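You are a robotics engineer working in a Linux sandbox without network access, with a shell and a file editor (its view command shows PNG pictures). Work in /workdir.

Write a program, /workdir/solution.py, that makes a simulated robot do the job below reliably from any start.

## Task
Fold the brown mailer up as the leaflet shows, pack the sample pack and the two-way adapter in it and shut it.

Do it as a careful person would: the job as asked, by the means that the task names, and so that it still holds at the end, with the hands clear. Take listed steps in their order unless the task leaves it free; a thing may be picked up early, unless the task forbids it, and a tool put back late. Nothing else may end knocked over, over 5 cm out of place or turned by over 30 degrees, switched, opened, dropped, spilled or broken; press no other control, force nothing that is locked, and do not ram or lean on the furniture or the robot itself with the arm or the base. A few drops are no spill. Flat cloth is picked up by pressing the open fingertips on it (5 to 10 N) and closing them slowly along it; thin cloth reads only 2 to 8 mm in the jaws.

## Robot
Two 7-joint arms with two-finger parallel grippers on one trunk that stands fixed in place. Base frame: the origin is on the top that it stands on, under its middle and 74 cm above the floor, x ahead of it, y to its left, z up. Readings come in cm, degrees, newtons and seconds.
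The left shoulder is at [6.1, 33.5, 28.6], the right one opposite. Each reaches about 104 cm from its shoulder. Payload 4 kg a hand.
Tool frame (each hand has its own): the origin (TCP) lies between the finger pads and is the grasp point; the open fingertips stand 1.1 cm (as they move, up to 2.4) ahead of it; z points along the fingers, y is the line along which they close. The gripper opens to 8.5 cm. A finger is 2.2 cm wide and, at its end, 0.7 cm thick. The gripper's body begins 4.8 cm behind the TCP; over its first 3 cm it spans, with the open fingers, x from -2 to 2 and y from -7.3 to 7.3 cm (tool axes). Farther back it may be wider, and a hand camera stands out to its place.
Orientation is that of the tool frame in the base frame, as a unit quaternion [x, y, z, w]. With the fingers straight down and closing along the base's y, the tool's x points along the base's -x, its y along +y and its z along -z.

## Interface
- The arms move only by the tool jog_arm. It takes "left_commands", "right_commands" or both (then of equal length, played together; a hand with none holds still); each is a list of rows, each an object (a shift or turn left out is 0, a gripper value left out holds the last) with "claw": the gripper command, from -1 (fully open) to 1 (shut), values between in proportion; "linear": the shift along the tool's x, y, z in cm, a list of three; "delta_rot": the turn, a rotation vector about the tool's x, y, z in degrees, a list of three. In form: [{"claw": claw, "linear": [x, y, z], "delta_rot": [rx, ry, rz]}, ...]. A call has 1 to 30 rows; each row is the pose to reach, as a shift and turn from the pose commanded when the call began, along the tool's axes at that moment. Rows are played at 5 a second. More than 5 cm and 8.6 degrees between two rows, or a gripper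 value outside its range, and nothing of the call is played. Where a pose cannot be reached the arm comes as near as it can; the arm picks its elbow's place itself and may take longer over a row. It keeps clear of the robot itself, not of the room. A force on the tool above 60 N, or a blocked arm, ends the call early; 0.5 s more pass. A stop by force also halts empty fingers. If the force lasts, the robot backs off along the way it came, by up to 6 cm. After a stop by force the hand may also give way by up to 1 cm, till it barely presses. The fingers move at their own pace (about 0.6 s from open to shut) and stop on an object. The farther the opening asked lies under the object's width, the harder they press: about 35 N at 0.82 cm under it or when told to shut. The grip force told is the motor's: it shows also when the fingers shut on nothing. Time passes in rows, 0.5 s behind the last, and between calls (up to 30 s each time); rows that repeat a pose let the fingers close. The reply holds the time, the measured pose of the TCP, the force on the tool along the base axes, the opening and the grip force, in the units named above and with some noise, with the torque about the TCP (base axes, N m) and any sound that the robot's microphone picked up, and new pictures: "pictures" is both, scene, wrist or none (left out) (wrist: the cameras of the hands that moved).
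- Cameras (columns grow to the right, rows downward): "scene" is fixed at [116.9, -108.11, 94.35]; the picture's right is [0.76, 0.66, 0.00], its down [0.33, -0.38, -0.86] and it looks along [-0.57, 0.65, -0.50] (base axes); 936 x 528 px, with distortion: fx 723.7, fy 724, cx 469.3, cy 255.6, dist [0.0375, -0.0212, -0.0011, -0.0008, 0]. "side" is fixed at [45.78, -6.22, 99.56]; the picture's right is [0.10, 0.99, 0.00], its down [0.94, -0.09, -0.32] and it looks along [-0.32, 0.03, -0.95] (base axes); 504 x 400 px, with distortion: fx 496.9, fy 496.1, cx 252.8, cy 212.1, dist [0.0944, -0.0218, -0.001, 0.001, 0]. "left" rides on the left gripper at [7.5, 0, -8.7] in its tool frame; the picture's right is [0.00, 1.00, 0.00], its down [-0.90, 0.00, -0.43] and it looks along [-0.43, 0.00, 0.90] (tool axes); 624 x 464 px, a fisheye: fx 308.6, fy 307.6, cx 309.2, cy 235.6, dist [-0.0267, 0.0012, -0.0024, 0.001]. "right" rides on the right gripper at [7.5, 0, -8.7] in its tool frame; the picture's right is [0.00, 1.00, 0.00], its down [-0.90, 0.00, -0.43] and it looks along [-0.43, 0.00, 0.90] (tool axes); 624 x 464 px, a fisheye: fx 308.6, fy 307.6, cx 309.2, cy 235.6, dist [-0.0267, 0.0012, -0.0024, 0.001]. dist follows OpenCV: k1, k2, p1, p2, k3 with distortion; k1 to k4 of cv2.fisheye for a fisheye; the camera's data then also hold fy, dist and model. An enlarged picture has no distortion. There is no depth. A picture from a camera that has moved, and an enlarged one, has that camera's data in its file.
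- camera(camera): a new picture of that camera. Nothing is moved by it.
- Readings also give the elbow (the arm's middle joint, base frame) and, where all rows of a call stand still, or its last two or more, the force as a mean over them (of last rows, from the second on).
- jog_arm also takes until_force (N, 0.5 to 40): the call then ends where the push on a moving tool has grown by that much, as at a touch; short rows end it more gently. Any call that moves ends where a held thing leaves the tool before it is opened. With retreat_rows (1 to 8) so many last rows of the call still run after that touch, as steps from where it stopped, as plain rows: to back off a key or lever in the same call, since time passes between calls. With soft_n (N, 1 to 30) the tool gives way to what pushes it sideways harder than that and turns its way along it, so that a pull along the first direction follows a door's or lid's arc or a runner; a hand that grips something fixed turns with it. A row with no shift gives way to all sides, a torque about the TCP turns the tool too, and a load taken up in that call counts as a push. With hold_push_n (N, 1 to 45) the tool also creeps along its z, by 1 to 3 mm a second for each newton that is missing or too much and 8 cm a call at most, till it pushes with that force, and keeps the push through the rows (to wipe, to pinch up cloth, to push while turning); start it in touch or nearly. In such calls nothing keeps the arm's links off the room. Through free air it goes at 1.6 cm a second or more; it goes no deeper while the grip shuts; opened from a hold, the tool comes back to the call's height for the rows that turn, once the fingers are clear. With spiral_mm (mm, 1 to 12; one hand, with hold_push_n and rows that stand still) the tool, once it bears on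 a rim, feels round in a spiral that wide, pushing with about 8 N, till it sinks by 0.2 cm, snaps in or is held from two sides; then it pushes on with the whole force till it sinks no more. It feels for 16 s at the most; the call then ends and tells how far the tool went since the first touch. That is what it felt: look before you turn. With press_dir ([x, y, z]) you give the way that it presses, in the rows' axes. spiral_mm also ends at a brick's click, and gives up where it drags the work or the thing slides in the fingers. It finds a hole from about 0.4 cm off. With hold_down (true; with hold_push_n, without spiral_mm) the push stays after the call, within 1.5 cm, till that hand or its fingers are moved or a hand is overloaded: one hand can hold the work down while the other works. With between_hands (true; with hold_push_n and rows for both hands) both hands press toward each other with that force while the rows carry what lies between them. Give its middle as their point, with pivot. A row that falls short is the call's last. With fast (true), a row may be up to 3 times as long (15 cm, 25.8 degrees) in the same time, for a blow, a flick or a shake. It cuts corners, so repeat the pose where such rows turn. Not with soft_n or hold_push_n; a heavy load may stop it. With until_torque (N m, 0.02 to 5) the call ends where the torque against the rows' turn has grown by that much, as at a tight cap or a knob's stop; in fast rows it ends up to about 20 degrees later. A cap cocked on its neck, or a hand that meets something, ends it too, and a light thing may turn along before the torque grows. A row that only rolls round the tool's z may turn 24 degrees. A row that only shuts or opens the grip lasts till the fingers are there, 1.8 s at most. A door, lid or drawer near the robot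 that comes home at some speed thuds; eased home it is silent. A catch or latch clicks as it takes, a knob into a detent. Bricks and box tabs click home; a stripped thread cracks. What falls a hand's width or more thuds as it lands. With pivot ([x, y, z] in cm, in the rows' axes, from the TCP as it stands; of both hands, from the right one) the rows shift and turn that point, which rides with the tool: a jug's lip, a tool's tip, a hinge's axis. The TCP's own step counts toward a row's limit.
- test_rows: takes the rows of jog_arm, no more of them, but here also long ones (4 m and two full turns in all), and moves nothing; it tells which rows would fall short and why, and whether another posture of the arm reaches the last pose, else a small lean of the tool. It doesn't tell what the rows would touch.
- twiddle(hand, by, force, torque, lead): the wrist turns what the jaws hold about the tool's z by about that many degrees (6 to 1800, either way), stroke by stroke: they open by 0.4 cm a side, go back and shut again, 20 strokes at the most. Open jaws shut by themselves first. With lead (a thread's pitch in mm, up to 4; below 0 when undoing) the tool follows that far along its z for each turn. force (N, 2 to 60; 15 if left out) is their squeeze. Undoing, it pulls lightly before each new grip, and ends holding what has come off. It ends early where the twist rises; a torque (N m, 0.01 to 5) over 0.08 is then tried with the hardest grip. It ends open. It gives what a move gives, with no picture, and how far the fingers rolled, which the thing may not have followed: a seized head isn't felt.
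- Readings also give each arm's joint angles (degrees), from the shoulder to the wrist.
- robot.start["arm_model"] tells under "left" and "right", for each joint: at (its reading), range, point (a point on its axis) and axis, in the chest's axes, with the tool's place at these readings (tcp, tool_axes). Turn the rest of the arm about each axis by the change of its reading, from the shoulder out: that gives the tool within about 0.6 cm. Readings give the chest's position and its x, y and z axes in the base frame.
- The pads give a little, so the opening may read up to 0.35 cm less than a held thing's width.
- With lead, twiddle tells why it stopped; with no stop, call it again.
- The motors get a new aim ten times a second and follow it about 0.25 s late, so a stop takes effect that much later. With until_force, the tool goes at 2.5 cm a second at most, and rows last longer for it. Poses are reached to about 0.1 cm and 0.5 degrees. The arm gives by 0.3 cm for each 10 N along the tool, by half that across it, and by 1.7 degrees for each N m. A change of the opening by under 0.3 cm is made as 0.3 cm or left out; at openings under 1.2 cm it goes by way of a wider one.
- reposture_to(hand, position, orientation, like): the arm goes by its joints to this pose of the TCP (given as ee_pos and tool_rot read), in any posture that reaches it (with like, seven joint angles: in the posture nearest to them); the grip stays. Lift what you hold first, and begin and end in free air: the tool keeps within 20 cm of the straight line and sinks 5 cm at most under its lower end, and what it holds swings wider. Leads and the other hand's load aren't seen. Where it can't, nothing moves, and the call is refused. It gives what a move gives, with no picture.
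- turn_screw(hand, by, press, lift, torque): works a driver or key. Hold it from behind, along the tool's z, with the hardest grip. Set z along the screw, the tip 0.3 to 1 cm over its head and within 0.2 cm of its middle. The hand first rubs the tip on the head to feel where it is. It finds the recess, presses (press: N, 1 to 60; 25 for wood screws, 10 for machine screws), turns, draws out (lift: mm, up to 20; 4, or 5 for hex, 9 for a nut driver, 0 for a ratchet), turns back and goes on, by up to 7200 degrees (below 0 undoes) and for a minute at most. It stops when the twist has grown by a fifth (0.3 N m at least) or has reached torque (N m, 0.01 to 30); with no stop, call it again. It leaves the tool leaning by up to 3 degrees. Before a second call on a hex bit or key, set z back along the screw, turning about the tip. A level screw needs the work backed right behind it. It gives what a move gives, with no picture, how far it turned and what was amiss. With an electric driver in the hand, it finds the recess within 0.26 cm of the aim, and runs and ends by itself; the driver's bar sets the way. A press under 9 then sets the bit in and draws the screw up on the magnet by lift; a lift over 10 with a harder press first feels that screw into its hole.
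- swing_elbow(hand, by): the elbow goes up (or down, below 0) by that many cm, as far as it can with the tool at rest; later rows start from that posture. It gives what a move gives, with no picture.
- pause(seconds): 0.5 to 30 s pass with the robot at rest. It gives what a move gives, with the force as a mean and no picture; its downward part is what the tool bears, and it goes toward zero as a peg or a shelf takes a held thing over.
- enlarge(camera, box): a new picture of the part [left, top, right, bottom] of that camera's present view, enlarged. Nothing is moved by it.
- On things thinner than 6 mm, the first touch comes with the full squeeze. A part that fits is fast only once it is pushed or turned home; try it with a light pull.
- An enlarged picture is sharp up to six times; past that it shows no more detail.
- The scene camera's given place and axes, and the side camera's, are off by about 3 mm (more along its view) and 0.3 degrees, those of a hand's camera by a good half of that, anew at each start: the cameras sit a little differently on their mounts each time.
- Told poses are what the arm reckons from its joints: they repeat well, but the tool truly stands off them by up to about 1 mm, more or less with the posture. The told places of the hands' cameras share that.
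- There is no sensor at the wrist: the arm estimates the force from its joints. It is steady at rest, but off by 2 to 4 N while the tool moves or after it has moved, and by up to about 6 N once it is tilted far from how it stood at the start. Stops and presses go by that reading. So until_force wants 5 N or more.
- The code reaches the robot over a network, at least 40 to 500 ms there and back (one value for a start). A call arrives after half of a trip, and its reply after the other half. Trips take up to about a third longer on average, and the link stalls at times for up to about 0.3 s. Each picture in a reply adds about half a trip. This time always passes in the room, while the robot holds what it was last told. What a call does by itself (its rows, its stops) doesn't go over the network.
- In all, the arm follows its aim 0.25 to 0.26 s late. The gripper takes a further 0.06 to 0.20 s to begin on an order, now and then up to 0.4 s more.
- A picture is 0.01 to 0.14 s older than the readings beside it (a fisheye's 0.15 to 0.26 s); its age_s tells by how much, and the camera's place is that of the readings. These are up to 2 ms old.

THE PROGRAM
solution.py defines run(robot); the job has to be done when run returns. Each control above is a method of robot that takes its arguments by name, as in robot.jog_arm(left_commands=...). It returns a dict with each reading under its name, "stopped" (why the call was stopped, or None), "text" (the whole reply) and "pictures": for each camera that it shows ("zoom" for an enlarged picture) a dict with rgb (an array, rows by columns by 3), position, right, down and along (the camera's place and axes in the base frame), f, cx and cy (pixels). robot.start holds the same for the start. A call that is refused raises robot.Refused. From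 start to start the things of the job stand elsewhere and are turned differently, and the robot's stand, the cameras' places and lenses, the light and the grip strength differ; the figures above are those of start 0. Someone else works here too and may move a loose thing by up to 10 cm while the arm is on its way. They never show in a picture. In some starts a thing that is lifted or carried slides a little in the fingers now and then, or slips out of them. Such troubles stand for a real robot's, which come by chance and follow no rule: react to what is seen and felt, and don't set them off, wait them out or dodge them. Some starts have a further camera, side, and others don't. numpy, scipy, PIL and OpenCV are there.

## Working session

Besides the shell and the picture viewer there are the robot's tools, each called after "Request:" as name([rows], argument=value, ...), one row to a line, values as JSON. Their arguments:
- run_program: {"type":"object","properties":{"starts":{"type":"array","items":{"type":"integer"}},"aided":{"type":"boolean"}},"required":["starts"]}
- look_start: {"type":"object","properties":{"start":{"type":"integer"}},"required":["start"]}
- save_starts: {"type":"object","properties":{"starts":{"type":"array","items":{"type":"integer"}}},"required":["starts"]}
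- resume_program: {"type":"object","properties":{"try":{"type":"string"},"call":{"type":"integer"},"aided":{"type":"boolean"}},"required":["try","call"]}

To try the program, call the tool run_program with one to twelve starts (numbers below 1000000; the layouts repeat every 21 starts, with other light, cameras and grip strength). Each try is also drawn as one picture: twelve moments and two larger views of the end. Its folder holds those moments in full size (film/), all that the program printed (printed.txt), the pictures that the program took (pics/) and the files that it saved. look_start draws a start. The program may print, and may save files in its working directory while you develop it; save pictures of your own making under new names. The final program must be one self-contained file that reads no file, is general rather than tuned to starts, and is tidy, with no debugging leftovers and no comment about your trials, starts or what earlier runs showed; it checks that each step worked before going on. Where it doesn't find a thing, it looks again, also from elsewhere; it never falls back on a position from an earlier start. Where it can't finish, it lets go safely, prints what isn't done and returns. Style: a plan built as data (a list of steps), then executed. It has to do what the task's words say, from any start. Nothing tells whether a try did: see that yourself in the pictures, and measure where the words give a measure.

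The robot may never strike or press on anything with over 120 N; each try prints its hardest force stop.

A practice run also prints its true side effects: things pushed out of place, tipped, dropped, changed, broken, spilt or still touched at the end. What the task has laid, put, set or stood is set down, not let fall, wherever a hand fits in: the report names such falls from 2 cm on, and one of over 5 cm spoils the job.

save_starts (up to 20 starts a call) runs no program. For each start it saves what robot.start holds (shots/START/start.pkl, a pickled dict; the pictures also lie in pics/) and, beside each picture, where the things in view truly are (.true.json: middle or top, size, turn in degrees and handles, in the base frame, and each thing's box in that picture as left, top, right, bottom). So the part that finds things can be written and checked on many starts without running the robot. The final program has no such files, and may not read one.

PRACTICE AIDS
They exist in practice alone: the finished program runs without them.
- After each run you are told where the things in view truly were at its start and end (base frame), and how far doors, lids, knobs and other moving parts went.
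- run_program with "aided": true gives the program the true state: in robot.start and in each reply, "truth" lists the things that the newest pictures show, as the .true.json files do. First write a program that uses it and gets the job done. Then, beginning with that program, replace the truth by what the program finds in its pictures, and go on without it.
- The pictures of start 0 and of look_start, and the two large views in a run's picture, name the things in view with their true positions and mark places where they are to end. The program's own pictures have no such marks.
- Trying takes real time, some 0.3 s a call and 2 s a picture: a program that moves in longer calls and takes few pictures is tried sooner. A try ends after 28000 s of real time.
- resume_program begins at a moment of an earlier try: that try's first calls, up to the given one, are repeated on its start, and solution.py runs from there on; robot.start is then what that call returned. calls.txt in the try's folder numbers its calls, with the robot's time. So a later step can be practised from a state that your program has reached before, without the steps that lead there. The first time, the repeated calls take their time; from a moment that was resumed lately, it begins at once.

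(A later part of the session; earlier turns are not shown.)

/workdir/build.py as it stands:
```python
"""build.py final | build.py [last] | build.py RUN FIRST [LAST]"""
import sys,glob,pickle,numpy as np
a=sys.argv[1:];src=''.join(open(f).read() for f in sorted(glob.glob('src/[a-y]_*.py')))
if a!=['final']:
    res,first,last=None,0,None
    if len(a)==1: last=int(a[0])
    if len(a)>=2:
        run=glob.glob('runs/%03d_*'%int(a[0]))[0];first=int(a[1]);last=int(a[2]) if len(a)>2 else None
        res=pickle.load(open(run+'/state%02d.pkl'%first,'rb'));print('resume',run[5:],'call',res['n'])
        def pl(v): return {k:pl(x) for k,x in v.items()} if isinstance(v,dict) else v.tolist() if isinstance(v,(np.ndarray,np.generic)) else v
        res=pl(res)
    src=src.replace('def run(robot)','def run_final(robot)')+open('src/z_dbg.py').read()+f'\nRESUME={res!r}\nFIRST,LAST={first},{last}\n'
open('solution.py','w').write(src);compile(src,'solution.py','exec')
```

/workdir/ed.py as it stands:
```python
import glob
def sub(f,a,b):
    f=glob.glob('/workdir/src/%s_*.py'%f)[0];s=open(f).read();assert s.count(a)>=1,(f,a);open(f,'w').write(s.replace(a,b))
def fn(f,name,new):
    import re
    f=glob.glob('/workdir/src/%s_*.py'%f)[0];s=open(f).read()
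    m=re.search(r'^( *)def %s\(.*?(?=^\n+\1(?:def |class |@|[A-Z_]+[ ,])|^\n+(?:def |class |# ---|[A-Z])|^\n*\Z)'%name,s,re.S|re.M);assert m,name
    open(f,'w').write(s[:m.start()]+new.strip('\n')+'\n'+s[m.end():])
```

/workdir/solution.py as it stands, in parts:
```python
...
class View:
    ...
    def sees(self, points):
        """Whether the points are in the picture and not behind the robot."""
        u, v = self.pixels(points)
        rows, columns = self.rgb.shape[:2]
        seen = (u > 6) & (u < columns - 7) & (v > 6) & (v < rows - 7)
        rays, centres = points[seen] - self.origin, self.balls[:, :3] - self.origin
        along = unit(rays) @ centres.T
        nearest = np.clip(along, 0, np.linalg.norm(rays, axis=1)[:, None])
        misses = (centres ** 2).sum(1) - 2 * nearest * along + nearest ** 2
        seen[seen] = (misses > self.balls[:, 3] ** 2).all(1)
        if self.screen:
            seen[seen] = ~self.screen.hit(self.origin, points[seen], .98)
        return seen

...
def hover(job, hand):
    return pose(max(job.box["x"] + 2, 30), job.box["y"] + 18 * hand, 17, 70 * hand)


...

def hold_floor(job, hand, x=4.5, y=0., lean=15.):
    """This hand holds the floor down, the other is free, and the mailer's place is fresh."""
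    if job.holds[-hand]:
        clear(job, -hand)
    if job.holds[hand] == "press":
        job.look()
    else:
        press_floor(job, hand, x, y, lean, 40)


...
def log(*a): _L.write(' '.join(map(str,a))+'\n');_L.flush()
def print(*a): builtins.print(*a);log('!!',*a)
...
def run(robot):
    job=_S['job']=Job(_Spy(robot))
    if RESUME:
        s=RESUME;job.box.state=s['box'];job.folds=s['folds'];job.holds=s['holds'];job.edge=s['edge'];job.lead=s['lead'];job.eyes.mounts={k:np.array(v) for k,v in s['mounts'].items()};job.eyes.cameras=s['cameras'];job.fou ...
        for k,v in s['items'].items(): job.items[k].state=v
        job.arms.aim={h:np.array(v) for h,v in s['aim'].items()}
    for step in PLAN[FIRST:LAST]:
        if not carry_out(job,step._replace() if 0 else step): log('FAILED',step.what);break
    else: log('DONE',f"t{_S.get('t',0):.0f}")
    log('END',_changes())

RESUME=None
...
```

```bash
cd /workdir; ls runs | tail -3; cat runs/$(ls runs | tail -1)/log.txt | cut -c1-170 | head -150
```

```text
038_start10
038_start14
039_start10
== 0 find the mailer #0 t0
. #5 t4 survey b@[20.3,2.2,0.2] 79/0 s@[23.6,-37.1,1.0] -173/0 t@[21.4,38.8,1.0] -174/0
I 1 sample pack 23.8,-37.1,8 s0.94 true ([23.6, -37.1, 1.0], -173.0)
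I 2 adapter 22.0,39.0,7 s0.83 true ([21.4, 38.8, 1.0], -174.0)
E 37.8 err -0.09,-0.07,0.6 
== 1 fold the front wall up #18 t17
L 3 #22 raise_front s0.96 err -0.10,-0.07,0.6 
L 4 #27 press_floor<hold_floor s0.95 err -0.04,-0.05,0.6 
L 5 #33 press_floor<hold_floor s0.96 err -0.09,-0.10,0.6 
. #35 t32 lift_flap<raise_front LF(11,-2,-2)w0.0 
. #36 t35 lift_flap<raise_front LF(14,-3,4)w0.0 fw=46
. #37 t37 lift_flap<raise_front fw=20
. #38 t41 crease_flap<raise_front LF(11,0,18)w0.0 fw=144 feL=-18 feR=-18
. #40 t47 crease_flap<raise_front fw=86
L 6 #45 angle<_angle s0.92 err -0.01,-0.05,-0.2 
A fw 86.1 true 85.9
== 2 slide the mailer out to the work place #47 t55
L 7 #51 carry_blank s0.91 err -0.05,-0.07,-0.4 
L 8 #57 carry_blank s0.88 err 0.00,-0.01,-0.3 
. #60 t66 carry_blank b@[35.1,0.0,0.2] 90/0
L 9 #67 carry_blank s0.93 err 0.01,-0.00,0.5 
== 3 fold the first front ear in #67 t71
L 10 #72 press_floor<hold_floor s0.91 err 0.07,-0.01,0.6 
L 11 #78 press_floor<hold_floor s0.91 err 0.03,-0.04,0.5 
. #80 t89 fold_front_ear fw=80 feL=147
. #82 t96 fold_front_ear feL=84
L 12 #87 angle<_angle s0.94 err -0.07,-0.08,0.7 
A feL 85.3 true 84.4
== 4 fold the first back ear in #87 t97
L 13 #91 hold_floor<fold_back_ear s0.95 err -0.05,-0.12,0.6 
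. #93 t105 lift_flap<fold_back_ear LF(3,13,8)w0.0 
. #94 t109 lift_flap<fold_back_ear LF(2,13,8)w0.0 beL=44
. #95 t110 lift_flap<fold_back_ear beL=19
. #96 t114 crease_flap<fold_back_ear beL=147
. #98 t121 crease_flap<fold_back_ear beL=85
L 14 #103 angle<_angle s0.95 err -0.03,-0.07,-0.1 
A beL 84.8 true 84.8
== 5 fold the second front ear in #103 t123
L 15 #110 press_floor<hold_floor s0.93 err -0.10,0.05,-0.1 
L 16 #116 press_floor<hold_floor s0.91 err -0.05,0.08,-0.1 
. #118 t145 fold_front_ear fw=77 feR=145
. #120 t152 fold_front_ear feR=83 b@[35.3,0.0,0.2] 91/0
L 17 #125 angle<_angle s0.95 err -0.12,0.09,-0.2 feR+3
A feR 85.6 true 83.1
== 6 fold the second back ear in #125 t153
L 18 #129 hold_floor<fold_back_ear s0.95 err -0.10,0.08,-0.3 
. #131 t161 lift_flap<fold_back_ear RF(0,-11,10)w0.0 
. #132 t165 lift_flap<fold_back_ear RF(0,-11,6)w0.0 beR=43
. #133 t166 lift_flap<fold_back_ear beR=18
. #134 t170 crease_flap<fold_back_ear beR=145
. #136 t177 crease_flap<fold_back_ear beR=83
L 19 #141 angle<_angle s0.94 err -0.04,0.06,0.5 beR+3
A beR 86.4 true 83.4
== 7 set the front wall upright #141 t179
L 20 #145 hold_floor<true_front s0.95 err -0.04,0.06,0.5 beR+3
L 21 #149 angle<_angle s0.94 err -0.04,0.06,0.5 beR+3
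A fw 77.5 true 76.9
. #151 t188 true_front RF(10,0,-5)w0.0 fw=82 feL=82
L 22 #157 angle<_angle s0.95 err -0.09,0.11,-0.0 feL+4 feR+3 beR+3
A fw 81.5 true 81.0
. #159 t198 true_front RF(10,0,-3)w0.0 fw=84 feL=80 b@[35.2,-0.1,0.2] 89/0
L 23 #165 angle<_angle s0.95 err -0.10,0.09,0.3 feL+5 feR+3
A fw 82.5 true 82.5
. #167 t208 true_front RF(11,-0,-4)w0.0 fw=85
L 24 #173 angle<_angle s0.95 err -0.10,0.11,0.2 feL+5
A fw 83.8 true 83.8
== 8 fold the back wall up #173 t212
L 25 #177 hold_floor<raise_back s0.95 err -0.13,0.04,0.1 feL+5
. #180 t222 pinch<swing_back_wall beR=90
. #181 t225 swing_back_wall<raise_back RF(1,3,-7)w0.3 bw=51
. #182 t226 rise<raise_back b@[35.0,-0.2,0.2] 88/1
. #186 t232 pinch<swing_back_wall beL=90
. #187 t233 let_go<change_hands beR=83 b@[35.0,0.0,0.2] 88/1
L 26 #193 press_floor<change_hands s0.96 err -0.06,-0.07,0.2 feL+5 feR+3
L 27 #199 press_floor<change_hands s0.95 err -0.01,-0.06,0.1 feL+5 feR+3 beR+3
. #200 t243 swing_back_wall<raise_back bw=90
L 28 #206 angle<_angle s0.93 err -0.06,0.03,-0.0 beL-4 feR+3 beR+3
A bw 90.8 true 89.9
== 9 bring the mailer before the robot #206 t247
== 10 roll the first side wall in #206 t247
L 29 #210 roll_side s0.93 err -0.06,0.05,-0.0 beL-4 feR+3 beR+3
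. #212 t255 raise_side<roll_side OL=6 b@[35.1,0.0,1.2] 88/6
. #214 t258 raise_side<roll_side OL=1 OR=14 TR=8 IR=7 b@[35.1,0.0,0.2] 88/1
. #216 t263 raise_side<roll_side feR=89 beR=89 OR=88 TR=4 IR=4
. #217 t266 roll_over<roll_side OR=90 TR=68 IR=11
. #218 t269 roll_over<roll_side TR=70 IR=9
. #219 t271 roll_over<roll_side TR=86 IR=18
. #220 t273 roll_over<roll_side TR=91 IR=34
. #221 t274 roll_over<roll_side TR=94 IR=52
. #222 t275 roll_over<roll_side TR=96 IR=56
. #223 t276 roll_over<roll_side TR=84 IR=81
. #224 t278 roll_over<roll_side feR=91 TR=71 IR=102
. #225 t280 roll_over<roll_side IR=110
. #226 t281 roll_over<roll_side RF(1,1,6)w0.9 
. #227 t282 roll_over<roll_side RF(0,4,6)w1.0 TR=69 IR=111
. #228 t283 roll_over<roll_side RF(-1,0,6)w0.9 TR=70 IR=110
. #229 t285 roll_over<roll_side TR=74 IR=106
. #233 t290 press<roll_side TR=94 IR=86 heard: click, click
. #235 t294 clear<roll_side fw=88
L 30 #239 angle<_angle s0.93 err -0.17,0.08,0.4 feL+5 beL-5 feR-4 beR-3 TR-6 IR+6
A OR 90.1 true 89.6
== 11 change hands #239 t294
L 31 #243 take_wall s0.93 err -0.18,0.07,0.4 feL+5 beL-5 feR-4 beR-3 TR-6 IR+6
. #247 t304 let_go<take_wall beL=85
== 12 roll the second side wall in #249 t309
L 32 #253 roll_side s0.96 err -0.05,-0.00,0.4 feL+5 beL-3 feR-4 beR-3 TR-5 IR+5
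. #255 t317 raise_side<roll_side b@[35.1,0.0,1.2] 88/6
. #257 t320 raise_side<roll_side OL=13 TL=7 IL=6 b@[35.2,0.0,0.3] 88/1
. #259 t325 raise_side<roll_side feL=89 beL=89 OL=87 TL=5 IL=4
. #260 t328 roll_over<roll_side OL=90 TL=68 IL=10
. #261 t331 roll_over<roll_side OL=88 TL=72
. #262 t333 roll_over<roll_side TL=94
. #263 t335 roll_over<roll_side TL=98 IL=25
. #264 t336 roll_over<roll_side IL=44
. #265 t337 roll_over<roll_side IL=54
. #266 t338 roll_over<roll_side LF(1,1,5)w2.3 OL=90 TL=84 IL=80
. #267 t340 roll_over<roll_side feL=91 beL=91 TL=74 IL=96
. #268 t341 roll_over<roll_side TL=72 IL=108
. #269 t342 roll_over<roll_side TL=71 IL=109
. #270 t344 roll_over<roll_side LF(0,2,8)w1.0 
. #271 t344 roll_over<roll_side LF(-1,1,6)w0.9 
. #272 t346 roll_over<roll_side beL=90 TL=76 IL=103
. #276 t352 press<roll_side TL=94 IL=86 heard: click, click
L 33 #282 angle<_angle s0.93 err -0.04,-0.03,0.7 feL-3 beL-4 feR-4 beR-3 TR-6 IR+5 TL-5 IL+6
A OL 90.3 true 89.6
== 13 set the box back from the table's edge #282 t356
. #283 t358 rise<set_box_back RF(-1,-2,6)w1.0 
L 34 #287 set_box_back s0.92 err -0.04,-0.03,0.6 feL-3 beL-4 feR-4 beR-3 TR-6 IR+5 TL-5 IL+6
. #289 t362 slide_held<set_box_back RF(4,-2,9)w1.0 b@[30.2,0.1,0.2] 89/0
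L 35 #294 slide_held<set_box_back s0.94 err -0.02,-0.01,0.2 feL-3 beL-3 feR-4 beR-3 TR-6 IR+5 TL-5 IL+6
. #295 t366 let_go<set_box_back TR=92
L 36 #301 set_box_back s0.95 err -0.09,-0.00,-0.1 feL-3 beL-4 feR-4 beR-3 TR-4 IR+5 TL-5 IL+6
== 14 pack the sample pack #301 t370
L 37 #305 pack s0.94 err -0.09,0.00,-0.1 feL-3 beL-3 feR-4 beR-3 TR-4 IR+5 TL-5 IL+6
I 38 sample pack 23.8,-37.2,7 s0.88 true ([23.6, -37.1, 1.0], -173.0)
. test every row is in reach
I 39 sample pack 23.8,-37.1,8 s0.87 true ([23.6, -37.1, 1.0], -173.0)
I 40 sample pack 23.7,-37.1,8 s0.87 true ([23.6, -37.1, 1.0], -173.0)
. #320 t384 pick<pack s@[23.7,-37.1,3.1] -172/0
. #321 t388 follow<pack s@[29.5,-2.9,9.9] -180/1
L 41 #325 pack s0.95 err -0.02,-0.02,-0.1 feL-4 beL-4 feR-4 beR-3 TR-4 IR+5 TL-5 IL+6
. #330 t393 set_down<pack s@[29.8,-2.9,3.8] -179/9
. #331 t395 set_down<pack s@[29.8,-3.0,1.8] -179/9
. #332 t396 set_down<pack s@[29.8,-3.1,1.3] -179/0
I 42 sample pack 29.7,-3.0,1 s0.75 true ([29.8, -3.1, 1.3], -179.0)
== 15 pack the adapter #336 t402
L 43 #340 pack s0.94 err -0.10,-0.02,-0.2 feL-3 beL-4 feR-4 beR-3 TR-4 IR+5 TL-5 IL+6
I 44 adapter 22.1,38.9,6 s0.80 true ([21.4, 38.8, 1.0], -174.0)
. test every row is in reach
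I 45 adapter 22.1,38.8,7 s0.86 true ([21.4, 38.8, 1.0], -174.0)
```

```bash
cd /workdir && cp -r src src_039 && tail -n +151 runs/039*/log.txt | sed -E 's/ (fe|be|T|I)[LR][-+][0-9]+//g' | cut -c1-130
```

```text
I 46 adapter 21.9,38.8,6 s0.83 true ([21.4, 38.8, 1.0], -174.0)
. #354 t414 pick<pack t@[21.5,38.7,1.3] -174/0
. #355 t415 pick<pack t@[21.5,38.8,3.3] -174/0
. #356 t419 follow<pack t@[29.4,3.6,10.5] -180/1
L 47 #360 pack s0.94 err -0.18,0.08,-0.2
. #365 t424 set_down<pack t@[29.1,3.8,3.8] 178/9
. #366 t426 set_down<pack t@[29.1,3.8,1.8] 178/9
. #367 t427 set_down<pack t@[29.1,3.9,1.3] 179/0
I 48 adapter 29.1,4.1,-1 s0.58 true ([29.1, 3.9, 1.3], 179.0)
== 16 fold the lid's wings in #371 t432
L 49 #375 angle<_angle s0.94 err -0.07,0.01,-0.1
A lid -0.5 true -0.0
. #378 t439 fold_wings b@[29.8,0.1,0.2] 90/0 s@[29.6,-3.1,1.3] -179/0
. #379 t445 fold_wings lid=-4 WL=97 WR=98
. #380 t448 fold_wings LF(-3,-5,3)w0.3 lid=50 b@[29.5,0.0,0.2] 90/0 s@[29.4,-3.2,1.3] -179/0 t@[28.9,3.8,1.3] 179/0
. #381 t448 drop_wing<fold_wings WL=90
. #382 t450 drop_wing<fold_wings WL=88
L 50 #388 fold_wings s0.92 err -0.03,-0.08,0.5 OR+3 WR-6
. #390 t461 drop_wing<fold_wings WR=90 b@[29.1,-0.1,0.2] 90/0 s@[29.1,-3.4,1.3] -179/0
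. #391 t463 drop_wing<fold_wings WR=88
. #393 t469 fold_wings lid=87
. #394 t471 fold_wings lid=64
L 51 #399 angle<_angle s0.95 err -0.08,-0.03,0.4
A lid 62.8 true 63.7
== 17 crease the tuck flap #399 t475
L 52 #403 hold_box<crease_tuck s0.95 err -0.07,-0.05,0.4
L 53 #409 hold_box<crease_tuck s0.95 err -0.07,0.08,0.4
. #411 t486 crease_tuck lid=85 tk=3
. #412 t489 crease_tuck LF(3,-2,4)w0.0 fw=90 lid=87 tk=22
. #413 t490 crease_tuck LF(6,0,1)w0.0 tk=45
. #414 t491 crease_tuck LF(9,0,5)w0.0 tk=54
. #415 t494 crease_tuck lid=73 tk=25
. #416 t498 crease_tuck bw=86 lid=42 tk=103
. #418 t504 crease_tuck bw=89 lid=50 tk=58
L 54 #423 angle<_angle s0.95 err -0.09,0.11,-0.4
A lid 49.6 true 50.0
L 55 #427 angle<_angle s0.94 err -0.08,0.12,-0.3
A tk 60.7 true 58.2
== 18 shut the lid #427 t506
L 56 #431 hold_box<shut_lid s0.94 err -0.08,0.11,-0.4 tk+3
. #432 t512 shut_lid t@[28.5,3.7,1.3] 180/0
. #433 t515 shut_lid lid=56
. #434 t517 shut_lid tk=114
. #435 t519 shut_lid lid=69 tk=102
. #438 t525 shut_lid lid=90 tk=89
L 57 #445 angle<_angle s0.93 err -0.04,-0.05,-0.0
A lid 90.0 true 90.1
L 58 #449 angle<_angle s0.93 err -0.04,-0.10,-0.2
A tk 90.0 true 89.4
DONE t529
END 
```

View /workdir/runs/039_start10/film.png

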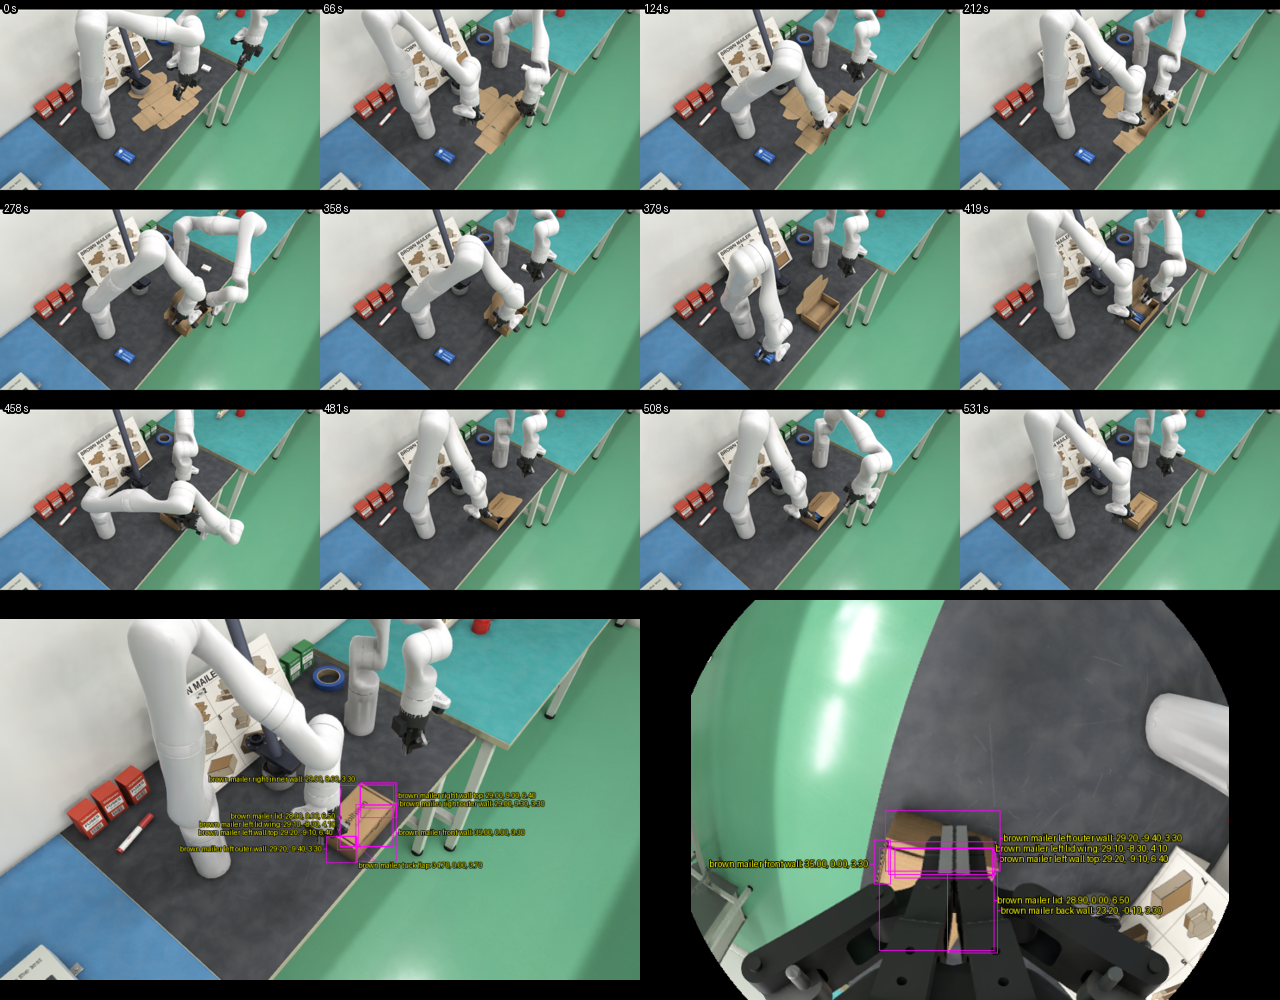

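```bash
cd /workdir && python3 - <<'E'
from ed import *
sub('d','job.box["y"] + 18 * hand, 17, 70 * hand)','job.box["y"] + 18 * hand, 17, 70 * hand, opening=8.5)')
sub('d','def hold_floor(job, hand, x=4.5, y=0., lean=15.):','def hold_floor(job, hand, x=4.2, y=1.2, lean=13.):')
sub('b','''        seen = (u > 6) & (u < columns - 7) & (v > 6) & (v < rows - 7)
''','''        seen = (u > 6) & (u < columns - 7) & (v > 6) & (v < rows - 7)
        if self.picture.get("model") == "fisheye":
            seen &= np.hypot(u - columns / 2, v - rows / 2) < .48 * columns
''')
sub('z','''    if RESUME:''','''    if NOSIDE: job.eyes.cameras=job.eyes.cameras[:3]
    if RESUME:''')
E
sed -i "s/\\\\nFIRST,LAST=/\\\\nNOSIDE={not os.environ.get(\"SIDE\")}\\\\nFIRST,LAST=/; s/^import sys,/import os,sys,/" build.py
cat > sm.py <<'E'
import sys,glob,re
"""sm.py RUN.. : short summary; sm.py RUN s FROM [TO]: log of steps"""
a=sys.argv[1:]
def lines(n): f=glob.glob('runs/%03d_*'%int(n))[0];return f,open(f+'/log.txt').read().split('\n')
clean=lambda l:re.sub(r' (fe|be|T|I|W|O)[LR][-+]\d+','',l).replace('<_angle','').replace('angle ','')
if len(a)>1 and a[1]=='s':
    st=-1
    for l in lines(a[0])[1]:
        if l.startswith('== '): st=int(l.split()[1])
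        if int(a[2])<=st<=int(a[-1]) and l: print(clean(l)[:200])
else:
  if not a or a[0][0]=='-': a=[d[5:8] for d in sorted(glob.glob('runs/*'))[int(a[0]) if a else -1:]]
  for n in a:
    f,L=lines(n);out=[];st=0;worst=(0,'');smin=(1,'');A=[];roll=[]
    for l in L:
        w=l.split()
        if l.startswith('== '): st=w[1]
        elif l.startswith(('!!','*','FAILED','DONE')): out.append(f'  [{st}] '+l[:210])
        elif l.startswith('E '): A.append('E'+w[1])
        elif l.startswith('A '): A.append(f"{w[1]}{float(w[2]):.0f}"+(f"({w[4]})" if w[4]!='None' and abs(float(w[2])-float(w[4]))>2.5 else ''))
        elif l.startswith('L '):
            smin=min(smin,(float(w[4][1:]),w[1]))
            if w[5]=='err': e=[float(x) for x in w[6].split(',')];worst=max(worst,(round((e[0]**2+e[1]**2)**.5,2),w[1]))
        elif l.startswith('I ') and 'None true' in l: A.append('lost:'+w[2]+w[1])
        if 'click' in l: A.append('CLICK'*l.count('click'))
    print(f[5:],'worst err',worst,'min support',smin);print('  '+' '.join(A).replace('CLICK','!'));print('\n'.join(out[:14]+out[14:][-2:]))
E
python3 build.py; tail -3 solution.py
```

```text
RESUME=None
NOSIDE=True
FIRST,LAST=0,None
```

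Request:
run_program(starts=[14,13,6], aided=true)

```text
start 14: the program ran to its end; ended at 418 s after 239 calls; force stops 0; side effects: none; picture: runs/040_start14/film.png
truly, at the start (base frame, cm): brown mailer middle [20.8, -4.5, 0.2], turned 120.0 degrees; sample pack middle [28.3, -33.3, 1.0], turned -31.0 degrees; brown mailer inside top [20.4, -4.7, 0.3], turned 120.0 degrees; two-way adapter middle [6.8, 22.9, 1.0], turned -138.0 degrees; brown mailer left inner wall middle [30.3, -21.3, 0.2], turned to 0.0 degrees (shut 90.0, open 0.0); brown mailer left front ear middle [34.3, -10.2, 0.2], turned to -0.0 degrees (shut 90.0, open 0.0); brown mailer front wall middle [28.6, 0.0, 0.2], turned to 0.0 degrees (shut 90.0, open 0.0); brown mailer left wall top middle [28.6, -18.4, 0.2], turned to 0.0 degrees (shut 90.0, open 0.0)
truly, at the end (base frame, cm): brown mailer middle [35.3, 0.0, 0.2], turned 90.0 degrees; sample pack middle [28.3, -33.3, 1.0], turned -31.0 degrees; brown mailer inside top [34.9, 0.0, 0.3], turned 90.0 degrees; two-way adapter middle [6.8, 22.9, 1.0], turned -138.0 degrees; brown mailer left lid wing middle [28.0, -10.6, 12.2], turned to 0.2 degrees (shut 90.0, open 0.0); brown mailer right lid wing middle [27.9, 10.5, 12.2], turned to 0.1 degrees (shut 90.0, open 0.0); brown mailer right wall top middle [35.2, 13.2, 5.4], turned to 44.7 degrees (shut 90.0, open 0.0); brown mailer right inner wall middle [35.2, 10.2, 6.7], turned to 66.0 degrees (shut 90.0, open 0.0); brown mailer left wall top middle [35.3, -9.0, 6.6], turned to 71.1 degrees (shut 90.0, open 0.0); brown mailer right outer wall middle [35.2, 11.3, 2.6], turned to 51.6 degrees (shut 90.0, open 0.0); brown mailer left outer wall middle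 [35.3, -9.3, 3.3], turned to 90.0 degrees (shut 90.0, open 0.0); brown mailer right front ear middle [38.8, 9.2, 3.4], turned to 85.6 degrees (shut 90.0, open 0.0); brown mailer left front ear middle [38.8, -9.0, 3.4], turned to 89.6 degrees (shut 90.0, open 0.0); brown mailer left inner wall middle [35.3, -8.6, 3.6], turned to 107.9 degrees (shut 90.0, open 0.0); brown mailer right back ear middle [31.6, 9.2, 3.5], turned to 84.6 degrees (shut 90.0, open 0.0); brown mailer left back ear middle [31.7, -9.0, 3.5], turned to 89.6 degrees (shut 90.0, open 0.0)
truly, parts that move: brown mailer left inner wall turns from 90 (shut) to 0 (open) degrees: 0 at the start, 0 to 113.5 on the way, 107.9 at the end; brown mailer left front ear turns from 90 (shut) to 0 (open) degrees: -0 at the start, -44.5 to 145.7 on the way, 89.6 at the end; brown mailer front wall turns from 90 (shut) to 0 (open) degrees: 0 at the start, 0 to 151.1 on the way, 85.8 at the end; brown mailer left wall top turns from 90 (shut) to 0 (open) degrees: 0 at the start, 0 to 97.8 on the way, 71.1 at the end; brown mailer left outer wall turns from 90 (shut) to 0 (open) degrees: -0 at the start, -0 to 90.5 on the way, 90 at the end; brown mailer right front ear turns from 90 (shut) to 0 (open) degrees: -0 at the start, -44.5 to 147.4 on the way, 85.6 at the end; brown mailer left back ear turns from 90 (shut) to 0 (open) degrees: 0 at the start, 0 to 145.5 on the way, 89.6 at the end; brown mailer right outer wall turns from 90 (shut) to 0 (open) degrees: -0 at the start, -0 to 90.6 on the way, 51.6 at the end
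Trouble with 'roll the second side wall in': the side wall has sprung open.

start 13: the program ran to its end; ended at 330 s after 238 calls; force stops 0; side effects: none; picture: runs/040_start13/film.png
truly, at the start (base frame, cm): brown mailer middle [23.5, -3.8, 0.2], turned 87.0 degrees; sample pack middle [0.7, -21.6, 1.0], turned -39.0 degrees; brown mailer inside top [23.1, -3.8, 0.3], turned 87.0 degrees; two-way adapter middle [13.0, 21.1, 1.0], turned 81.0 degrees; brown mailer right front ear middle [32.9, 7.3, 0.2], turned to -0.0 degrees (shut 90.0, open 0.0); brown mailer left front ear middle [31.8, -15.9, 0.2], turned to -0.0 degrees (shut 90.0, open 0.0); brown mailer right inner wall middle [24.4, 15.6, 0.2], turned to 0.0 degrees (shut 90.0, open 0.0); brown mailer right wall top middle [24.3, 12.1, 0.2], turned to 0.0 degrees (shut 90.0, open 0.0); brown mailer right outer wall middle [24.1, 8.7, 0.2], turned to -0.0 degrees (shut 90.0, open 0.0); brown mailer front wall middle [32.5, -4.3, 0.2], turned to 0.0 degrees (shut 90.0, open 0.0); brown mailer left inner wall middle [22.5, -23.2, 0.2], turned to 0.0 degrees (shut 90.0, open 0.0); brown mailer left wall top middle [22.7, -19.8, 0.2], turned to 0.0 degrees (shut 90.0, open 0.0); brown mailer left outer wall middle [22.8, -16.3, 0.2], turned to -0.0 degrees (shut 90.0, open 0.0); brown mailer right back ear middle [15.1, 8.2, 0.2], turned to 0.0 degrees (shut 90.0, open 0.0); brown mailer back wall middle [14.4, -3.4, 0.2], turned to -0.0 degrees (shut 90.0, open 0.0); brown mailer left back ear middle [14.0, -15.0, 0.2], turned to 0.0 degrees (shut 90.0, open 0.0)
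truly, at the end (base frame, cm): brown mailer middle [35.5, -0.1, 0.2], turned 89.0 degrees; sample pack middle [0.7, -21.6, 1.0], turned -39.0 degrees; brown mailer inside top [35.1, -0.1, 0.3], turned 89.0 degrees; two-way adapter middle [13.0, 21.1, 1.0], turned 81.0 degrees; brown mailer right lid wing middle [28.2, 10.5, 12.2], turned to 0.1 degrees (shut 90.0, open 0.0); brown mailer left lid wing middle [28.0, -10.6, 12.2], turned to 0.1 degrees (shut 90.0, open 0.0); brown mailer right wall top middle [35.7, 13.1, 5.4], turned to 44.3 degrees (shut 90.0, open 0.0); brown mailer right inner wall middle [35.6, 10.2, 6.8], turned to 64.2 degrees (shut 90.0, open 0.0); brown mailer left wall top middle [35.5, -9.1, 6.6], turned to 69.8 degrees (shut 90.0, open 0.0); brown mailer right outer wall middle [35.6, 11.2, 2.6], turned to 51.4 degrees (shut 90.0, open 0.0); brown mailer right front ear middle [39.2, 9.1, 3.4], turned to 83.6 degrees (shut 90.0, open 0.0); brown mailer left outer wall middle [35.5, -9.5, 3.3], turned to 89.7 degrees (shut 90.0, open 0.0); brown mailer left front ear middle [39.0, -9.2, 3.4], turned to 89.5 degrees (shut 90.0, open 0.0); brown mailer left inner wall middle [35.5, -8.7, 3.6], turned to 107.8 degrees (shut 90.0, open 0.0); brown mailer right back ear middle [31.9, 9.1, 3.5], turned to 84.7 degrees (shut 90.0, open 0.0); brown mailer left back ear middle [31.8, -9.1, 3.5], turned to 89.5 degrees (shut 90.0, open 0.0)
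truly, parts that move: brown mailer right front ear turns from 90 (shut) to 0 (open) degrees: -0 at the start, -42.2 to 147.4 on the way, 83.6 at the end; brown mailer left front ear turns from 90 (shut) to 0 (open) degrees: -0 at the start, -42.2 to 147.1 on the way, 89.5 at the end; brown mailer right inner wall turns from 90 (shut) to 0 (open) degrees: 0 at the start, 0 to 113.5 on the way, 64.2 at the end; brown mailer right wall top turns from 90 (shut) to 0 (open) degrees: 0 at the start, 0 to 86.1 on the way, 44.3 at the end; brown mailer right outer wall turns from 90 (shut) to 0 (open) degrees: -0 at the start, -0 to 90.6 on the way, 51.4 at the end; brown mailer front wall turns from 90 (shut) to 0 (open) degrees: 0 at the start, 0 to 150.5 on the way, 85.3 at the end; brown mailer left inner wall turns from 90 (shut) to 0 (open) degrees: 0 at the start, 0 to 113.3 on the way, 107.8 at the end; brown mailer left wall top turns from 90 (shut) to 0 (open) degrees: 0 at the start, 0 to 95.8 on the way, 69.8 at the end
Trouble with 'roll the second side wall in': the side wall has sprung open.

start 6: the program ran to its end; ended at 370 s after 226 calls; force stops 0; side effects: none; picture: runs/040_start6/film.png
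truly, at the start (base frame, cm): brown mailer middle [15.5, 6.4, 0.2], turned 88.0 degrees; sample pack middle [1.1, -20.9, 1.0], turned -21.0 degrees; brown mailer inside top [15.1, 6.4, 0.3], turned 88.0 degrees; two-way adapter middle [22.2, 32.4, 1.0], turned -163.0 degrees; brown mailer front wall middle [24.5, 6.0, 0.2], turned to 0.0 degrees (shut 90.0, open 0.0); brown mailer left front ear middle [23.9, -5.6, 0.2], turned to -0.0 degrees (shut 90.0, open 0.0); brown mailer right front ear middle [24.8, 17.6, 0.2], turned to -0.0 degrees (shut 90.0, open 0.0); brown mailer left outer wall middle [15.0, -6.1, 0.2], turned to -0.0 degrees (shut 90.0, open 0.0); brown mailer left wall top middle [14.8, -9.6, 0.2], turned to 0.0 degrees (shut 90.0, open 0.0); brown mailer left inner wall middle [14.7, -13.0, 0.2], turned to 0.0 degrees (shut 90.0, open 0.0); brown mailer right outer wall middle [16.0, 18.8, 0.2], turned to -0.0 degrees (shut 90.0, open 0.0); brown mailer right wall top middle [16.1, 22.3, 0.2], turned to 0.0 degrees (shut 90.0, open 0.0); brown mailer back wall middle [6.4, 6.7, 0.2], turned to -0.0 degrees (shut 90.0, open 0.0); brown mailer left back ear middle [6.1, -4.9, 0.2], turned to 0.0 degrees (shut 90.0, open 0.0)
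truly, at the end (base frame, cm): brown mailer middle [29.2, 6.7, 3.5], turned 75.0 degrees; sample pack middle [1.1, -20.9, 1.0], turned -21.0 degrees; brown mailer inside top [28.8, 6.8, 3.4], turned 75.0 degrees; two-way adapter middle [22.2, 32.4, 1.0], turned -163.0 degrees; brown mailer right front ear middle [32.7, 15.3, 8.2], turned to 84.5 degrees (shut 90.0, open 0.0); brown mailer left front ear middle [27.9, -2.5, 8.2], turned to 84.1 degrees (shut 90.0, open 0.0); brown mailer right inner wall middle [34.2, 25.5, 3.5], turned to -0.0 degrees (shut 90.0, open 0.0); brown mailer right wall top middle [33.3, 22.2, 3.5], turned to -0.0 degrees (shut 90.0, open 0.0); brown mailer right outer wall middle [32.4, 18.8, 3.5], turned to 0.3 degrees (shut 90.0, open 0.0); brown mailer left wall top middle [25.0, -8.7, 3.5], turned to -0.0 degrees (shut 90.0, open 0.0); brown mailer left inner wall middle [24.1, -12.0, 3.5], turned to -0.0 degrees (shut 90.0, open 0.0); brown mailer left outer wall middle [25.9, -5.4, 3.5], turned to 0.0 degrees (shut 90.0, open 0.0); brown mailer right back ear middle [23.9, 17.7, 2.8], turned to 84.4 degrees (shut 90.0, open 0.0); brown mailer front wall middle [32.5, 5.8, 9.5], turned to 83.9 degrees (shut 90.0, open 0.0); brown mailer left back ear middle [19.1, -0.2, 2.8], turned to 84.6 degrees (shut 90.0, open 0.0); brown mailer right lid wing middle [15.4, 21.3, 0.2], turned to 0.1 degrees (shut 90.0, open 0.0)
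truly, parts that move: brown mailer front wall turns from 90 (shut) to 0 (open) degrees: 0 at the start, 0 to 152.2 on the way, 83.9 at the end; brown mailer left front ear turns from 90 (shut) to 0 (open) degrees: -0 at the start, -48.7 to 146.5 on the way, 84.1 at the end; brown mailer right front ear turns from 90 (shut) to 0 (open) degrees: -0 at the start, -48.7 to 147.2 on the way, 84.5 at the end; brown mailer left outer wall turns from 90 (shut) to 0 (open) degrees: -0 at the start, -0 to 0.2 on the way, 0 at the end; brown mailer left wall top turns from 90 (shut) to 0 (open) degrees: 0 at the start, 0 to 0 on the way, -0 at the end; brown mailer left inner wall turns from 90 (shut) to 0 (open) degrees: 0 at the start, 0 to 0 on the way, -0 at the end; brown mailer right outer wall turns from 90 (shut) to 0 (open) degrees: -0 at the start, -0 to 0.3 on the way, 0.3 at the end; brown mailer right wall top turns from 90 (shut) to 0 (open) degrees: 0 at the start, 0 to 0 on the way, -0 at the end
Trouble with 'fold the first back ear in': the back ear does not stand.
Trouble with 'fold the first back ear in': the back ear does not stand.
Trouble with 'fold the back wall up': the back wall is not upright.
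Trouble with 'fold the back wall up': the mailer does not look as it should.
Trouble with 'fold the back wall up': the mailer does not look as it should.
```

```bash
cd /workdir; python3 sm.py -3
```

```text
040_start14 worst err (0.19, '3') min support (0.74, '31')
  E37.8 fw87 feL87 beL88(84.5) feR86 beR85 fw80 fw87 bw90 OR92 OL52
  [12] !! Trouble with 'roll the second side wall in': the side wall has sprung open.
  [12] FAILED roll the second side wall in
040_start14 worst err (0.19, '3') min support (0.74, '31')
  E37.8 fw87 feL87 beL88(84.5) feR86 beR85 fw80 fw87 bw90 OR92 OL52
  [12] !! Trouble with 'roll the second side wall in': the side wall has sprung open.
  [12] FAILED roll the second side wall in
040_start14 worst err (0.19, '3') min support (0.74, '31')
  E37.8 fw87 feL87 beL88(84.5) feR86 beR85 fw80 fw87 bw90 OR92 OL52
  [12] !! Trouble with 'roll the second side wall in': the side wall has sprung open.
  [12] FAILED roll the second side wall in
```

```bash
cd /workdir && python3 - <<'E'
s=open('sm.py').read()
s=s.replace("def lines(n): f=glob.glob('runs/%03d_*'%int(n))[0];","def lines(n): n=n.split('.');f=glob.glob('runs/%03d_start%s'%(int(n[0]),n[1] if n[1:] else '*'))[0];")
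s=s.replace("  if not a or a[0][0]=='-': a=[d[5:8] for d in sorted(glob.glob('runs/*'))[int(a[0]) if a else -1:]]","  if not a: a=[sorted(glob.glob('runs/*'))[-1][5:8]]\n  a=[d[5:8]+'.'+d[14:] for n in a for d in sorted(glob.glob('runs/%03d_*'%int(n)))]")
open('sm.py','w').write(s)
s=open('build.py').read()
s=s.replace("run=glob.glob('runs/%03d_*'%int(a[0]))[0]","n=a[0].split('.');run=glob.glob('runs/%03d_start%s'%(int(n[0]),n[1] if n[1:] else '*'))[0]")
open('build.py','w').write(s)
E
python3 sm.py 40 | grep -v "^  \[12"; python3 sm.py 40.14 s 10 12 | cut -c1-110 | sed 's/<roll_side//'; python3 sm.py 40.13 s 10 12 | grep -E "roll_over|press|^L" | sed 's/<roll_side//'| cut -c1-100
```

```text
040_start13 worst err (0.16, '17') min support (0.71, '31')
  E37.8 fw86 feL86(83.6) beL88(84.7) feR86 beR86(83.1) fw79 fw86 bw87 OR91 OL51
040_start14 worst err (0.19, '3') min support (0.74, '31')
  E37.8 fw87 feL87 beL88(84.5) feR86 beR85 fw80 fw87 bw90 OR92 OL52
040_start6 worst err (0.93, '34') min support (0.14, '33')
  E32.8 fw89 feL86 beL0 beL1 beL85 feR85 beR85 fw80 fw88 bw82
  [4] !! Trouble with 'fold the first back ear in': the back ear does not stand.
  [4] !! Trouble with 'fold the first back ear in': the back ear does not stand.
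  [8] !! Trouble with 'fold the back wall up': the back wall is not upright.
  [8] !! Trouble with 'fold the back wall up': the mailer does not look as it should.
  [8] !! Trouble with 'fold the back wall up': the mailer does not look as it should.
  [8] FAILED fold the back wall up
== 10 roll the first side wall in #164 t280
L 27 #167 roll_side s0.97 err -0.05,0.05,0.2 
. #169 t291 raise_side OL=6 b@[35.0,0.1,1.1] 90/6
. #171 t294 raise_side OL=1 OR=14 TR=8 IR=7 b@[35.1,0.0,0.2] 90/1
. #173 t300 raise_side feR=89 beR=89 OR=88 TR=4 IR=4
. #174 t303 roll_over OR=90 TR=68 IR=10
. #175 t306 roll_over OR=88 TR=71
. #176 t308 roll_over TR=93
. #177 t311 roll_over TR=96 IR=28
. #178 t312 roll_over IR=45
. #179 t314 roll_over IR=52
. #180 t315 roll_over OR=90 TR=85 IR=79
. #181 t316 roll_over feR=92 beR=93 TR=74 IR=96
. #182 t318 roll_over feR=90 beR=90 TR=70 IR=110
. #183 t319 roll_over RF(1,0,6)w1.0 
. #184 t321 roll_over RF(1,4,6)w1.0 TR=66 IR=114
. #185 t322 roll_over RF(0,2,8)w0.9 TR=68
. #186 t324 roll_over IR=109
L 28 #195 s0.96 err -0.11,0.05,-0.5
A OR 91.7 true 89.9
== 11 change hands #195 t335
L 29 #198 take_wall s0.96 err -0.11,0.04,-0.5
. #201 t346 pinch<take_wall TR=70
. #202 t348 let_go<take_wall bw=84 beL=85
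== 12 roll the second side wall in #204 t353
L 30 #207 roll_side s0.95 err -0.09,-0.01,-0.5
. #209 t361 raise_side b@[35.3,0.0,1.2] 90/6
. #211 t365 raise_side OL=14 TL=8 IL=7 b@[35.2,0.1,0.2] 90/1
. #213 t371 raise_side feL=89 beL=89 OL=88 TL=4 IL=4
. #214 t375 roll_over OL=90 TL=68 IL=11
. #216 t380 roll_over TL=80 IL=23
. #217 t382 roll_over TL=88 IL=36
. #218 t384 roll_over TL=90 IL=54
. #219 t385 roll_over IL=60
. #220 t387 roll_over feL=93 beL=92 TL=79 IL=88
. #221 t388 roll_over LF(-0,4,4)w1.5 TL=69 IL=106
. #222 t390 roll_over feL=90 beL=90 IL=111
. #223 t391 roll_over LF(-0,3,5)w0.9 TL=67 IL=113
. #224 t392 roll_over LF(-1,1,6)w1.0 
. #226 t396 roll_over TL=71 IL=104
. #227 t397 roll_over IL=94
. #228 t400 roll_side feL=86 beL=85 OL=52 TL=49 IL=65
. #230 t403 press beL=91 OL=55 TL=44 IL=73
. #231 t404 rise beL=85 OL=52 IL=70
. #232 t408 clear IL=66
L 31 #235 s0.74 err -0.18,-0.02,0.4 fw+3
A OL 52.2 true 52.5
!! Trouble with 'roll the second side wall in': the side wall has sprung open.
FAILED roll the second side wall in
END 
L 27 #166 roll_side s0.95 err -0.06,-0.11,0.1
. #173 t235 roll_over OR=90 TR=68 IR=10
. #174 t238 roll_over OR=87 TR=72
. #175 t240 roll_over TR=91 IR=13
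. #176 t241 roll_over IR=34
. #177 t243 roll_over TR=95 IR=51
. #178 t244 roll_over OR=89 IR=56
. #179 t245 roll_over TR=84 IR=80
. #180 t247 roll_over OR=90 TR=73 IR=98
. #181 t248 roll_over TR=69 IR=111
. #183 t250 roll_over TR=66 IR=113
. #184 t251 roll_over TR=69 IR=111
. #185 t253 roll_over IR=110
L 28 #194 s0.96 err -0.00,-0.10,-0.2
L 29 #197 take_wall s0.95 err 0.00,-0.10,-0.2
L 30 #206 roll_side s0.93 err -0.04,-0.04,-0.6
. #213 t295 roll_over feL=92 beL=91 OL=90 TL=68 IL=10
. #214 t298 roll_over feL=89 beL=89 OL=88 TL=71
. #215 t299 roll_over TL=86 IL=18
. #216 t301 roll_over IL=39
. #217 t302 roll_over IL=58
. #218 t303 roll_over LF(1,2,5)w2.8 beL=93 OL=90 TL=84 IL=74
. #219 t305 roll_over feL=93 TL=81 IL=85
. #220 t306 roll_over LF(0,2,6)w1.6 TL=70 IL=104
. #221 t308 roll_over feL=90 beL=90 IL=110
. #222 t309 roll_over LF(0,1,6)w0.9 TL=68 IL=112
. #223 t310 roll_over TL=66
. #224 t311 roll_over LF(0,2,5)w0.9 TL=69
. #225 t312 roll_over IL=105
. #226 t314 roll_over IL=96
. #229 t318 press beL=90 OL=54 TL=44 IL=73
L 31 #234 s0.71 err 0.01,-0.03,0.3 fw+4
```

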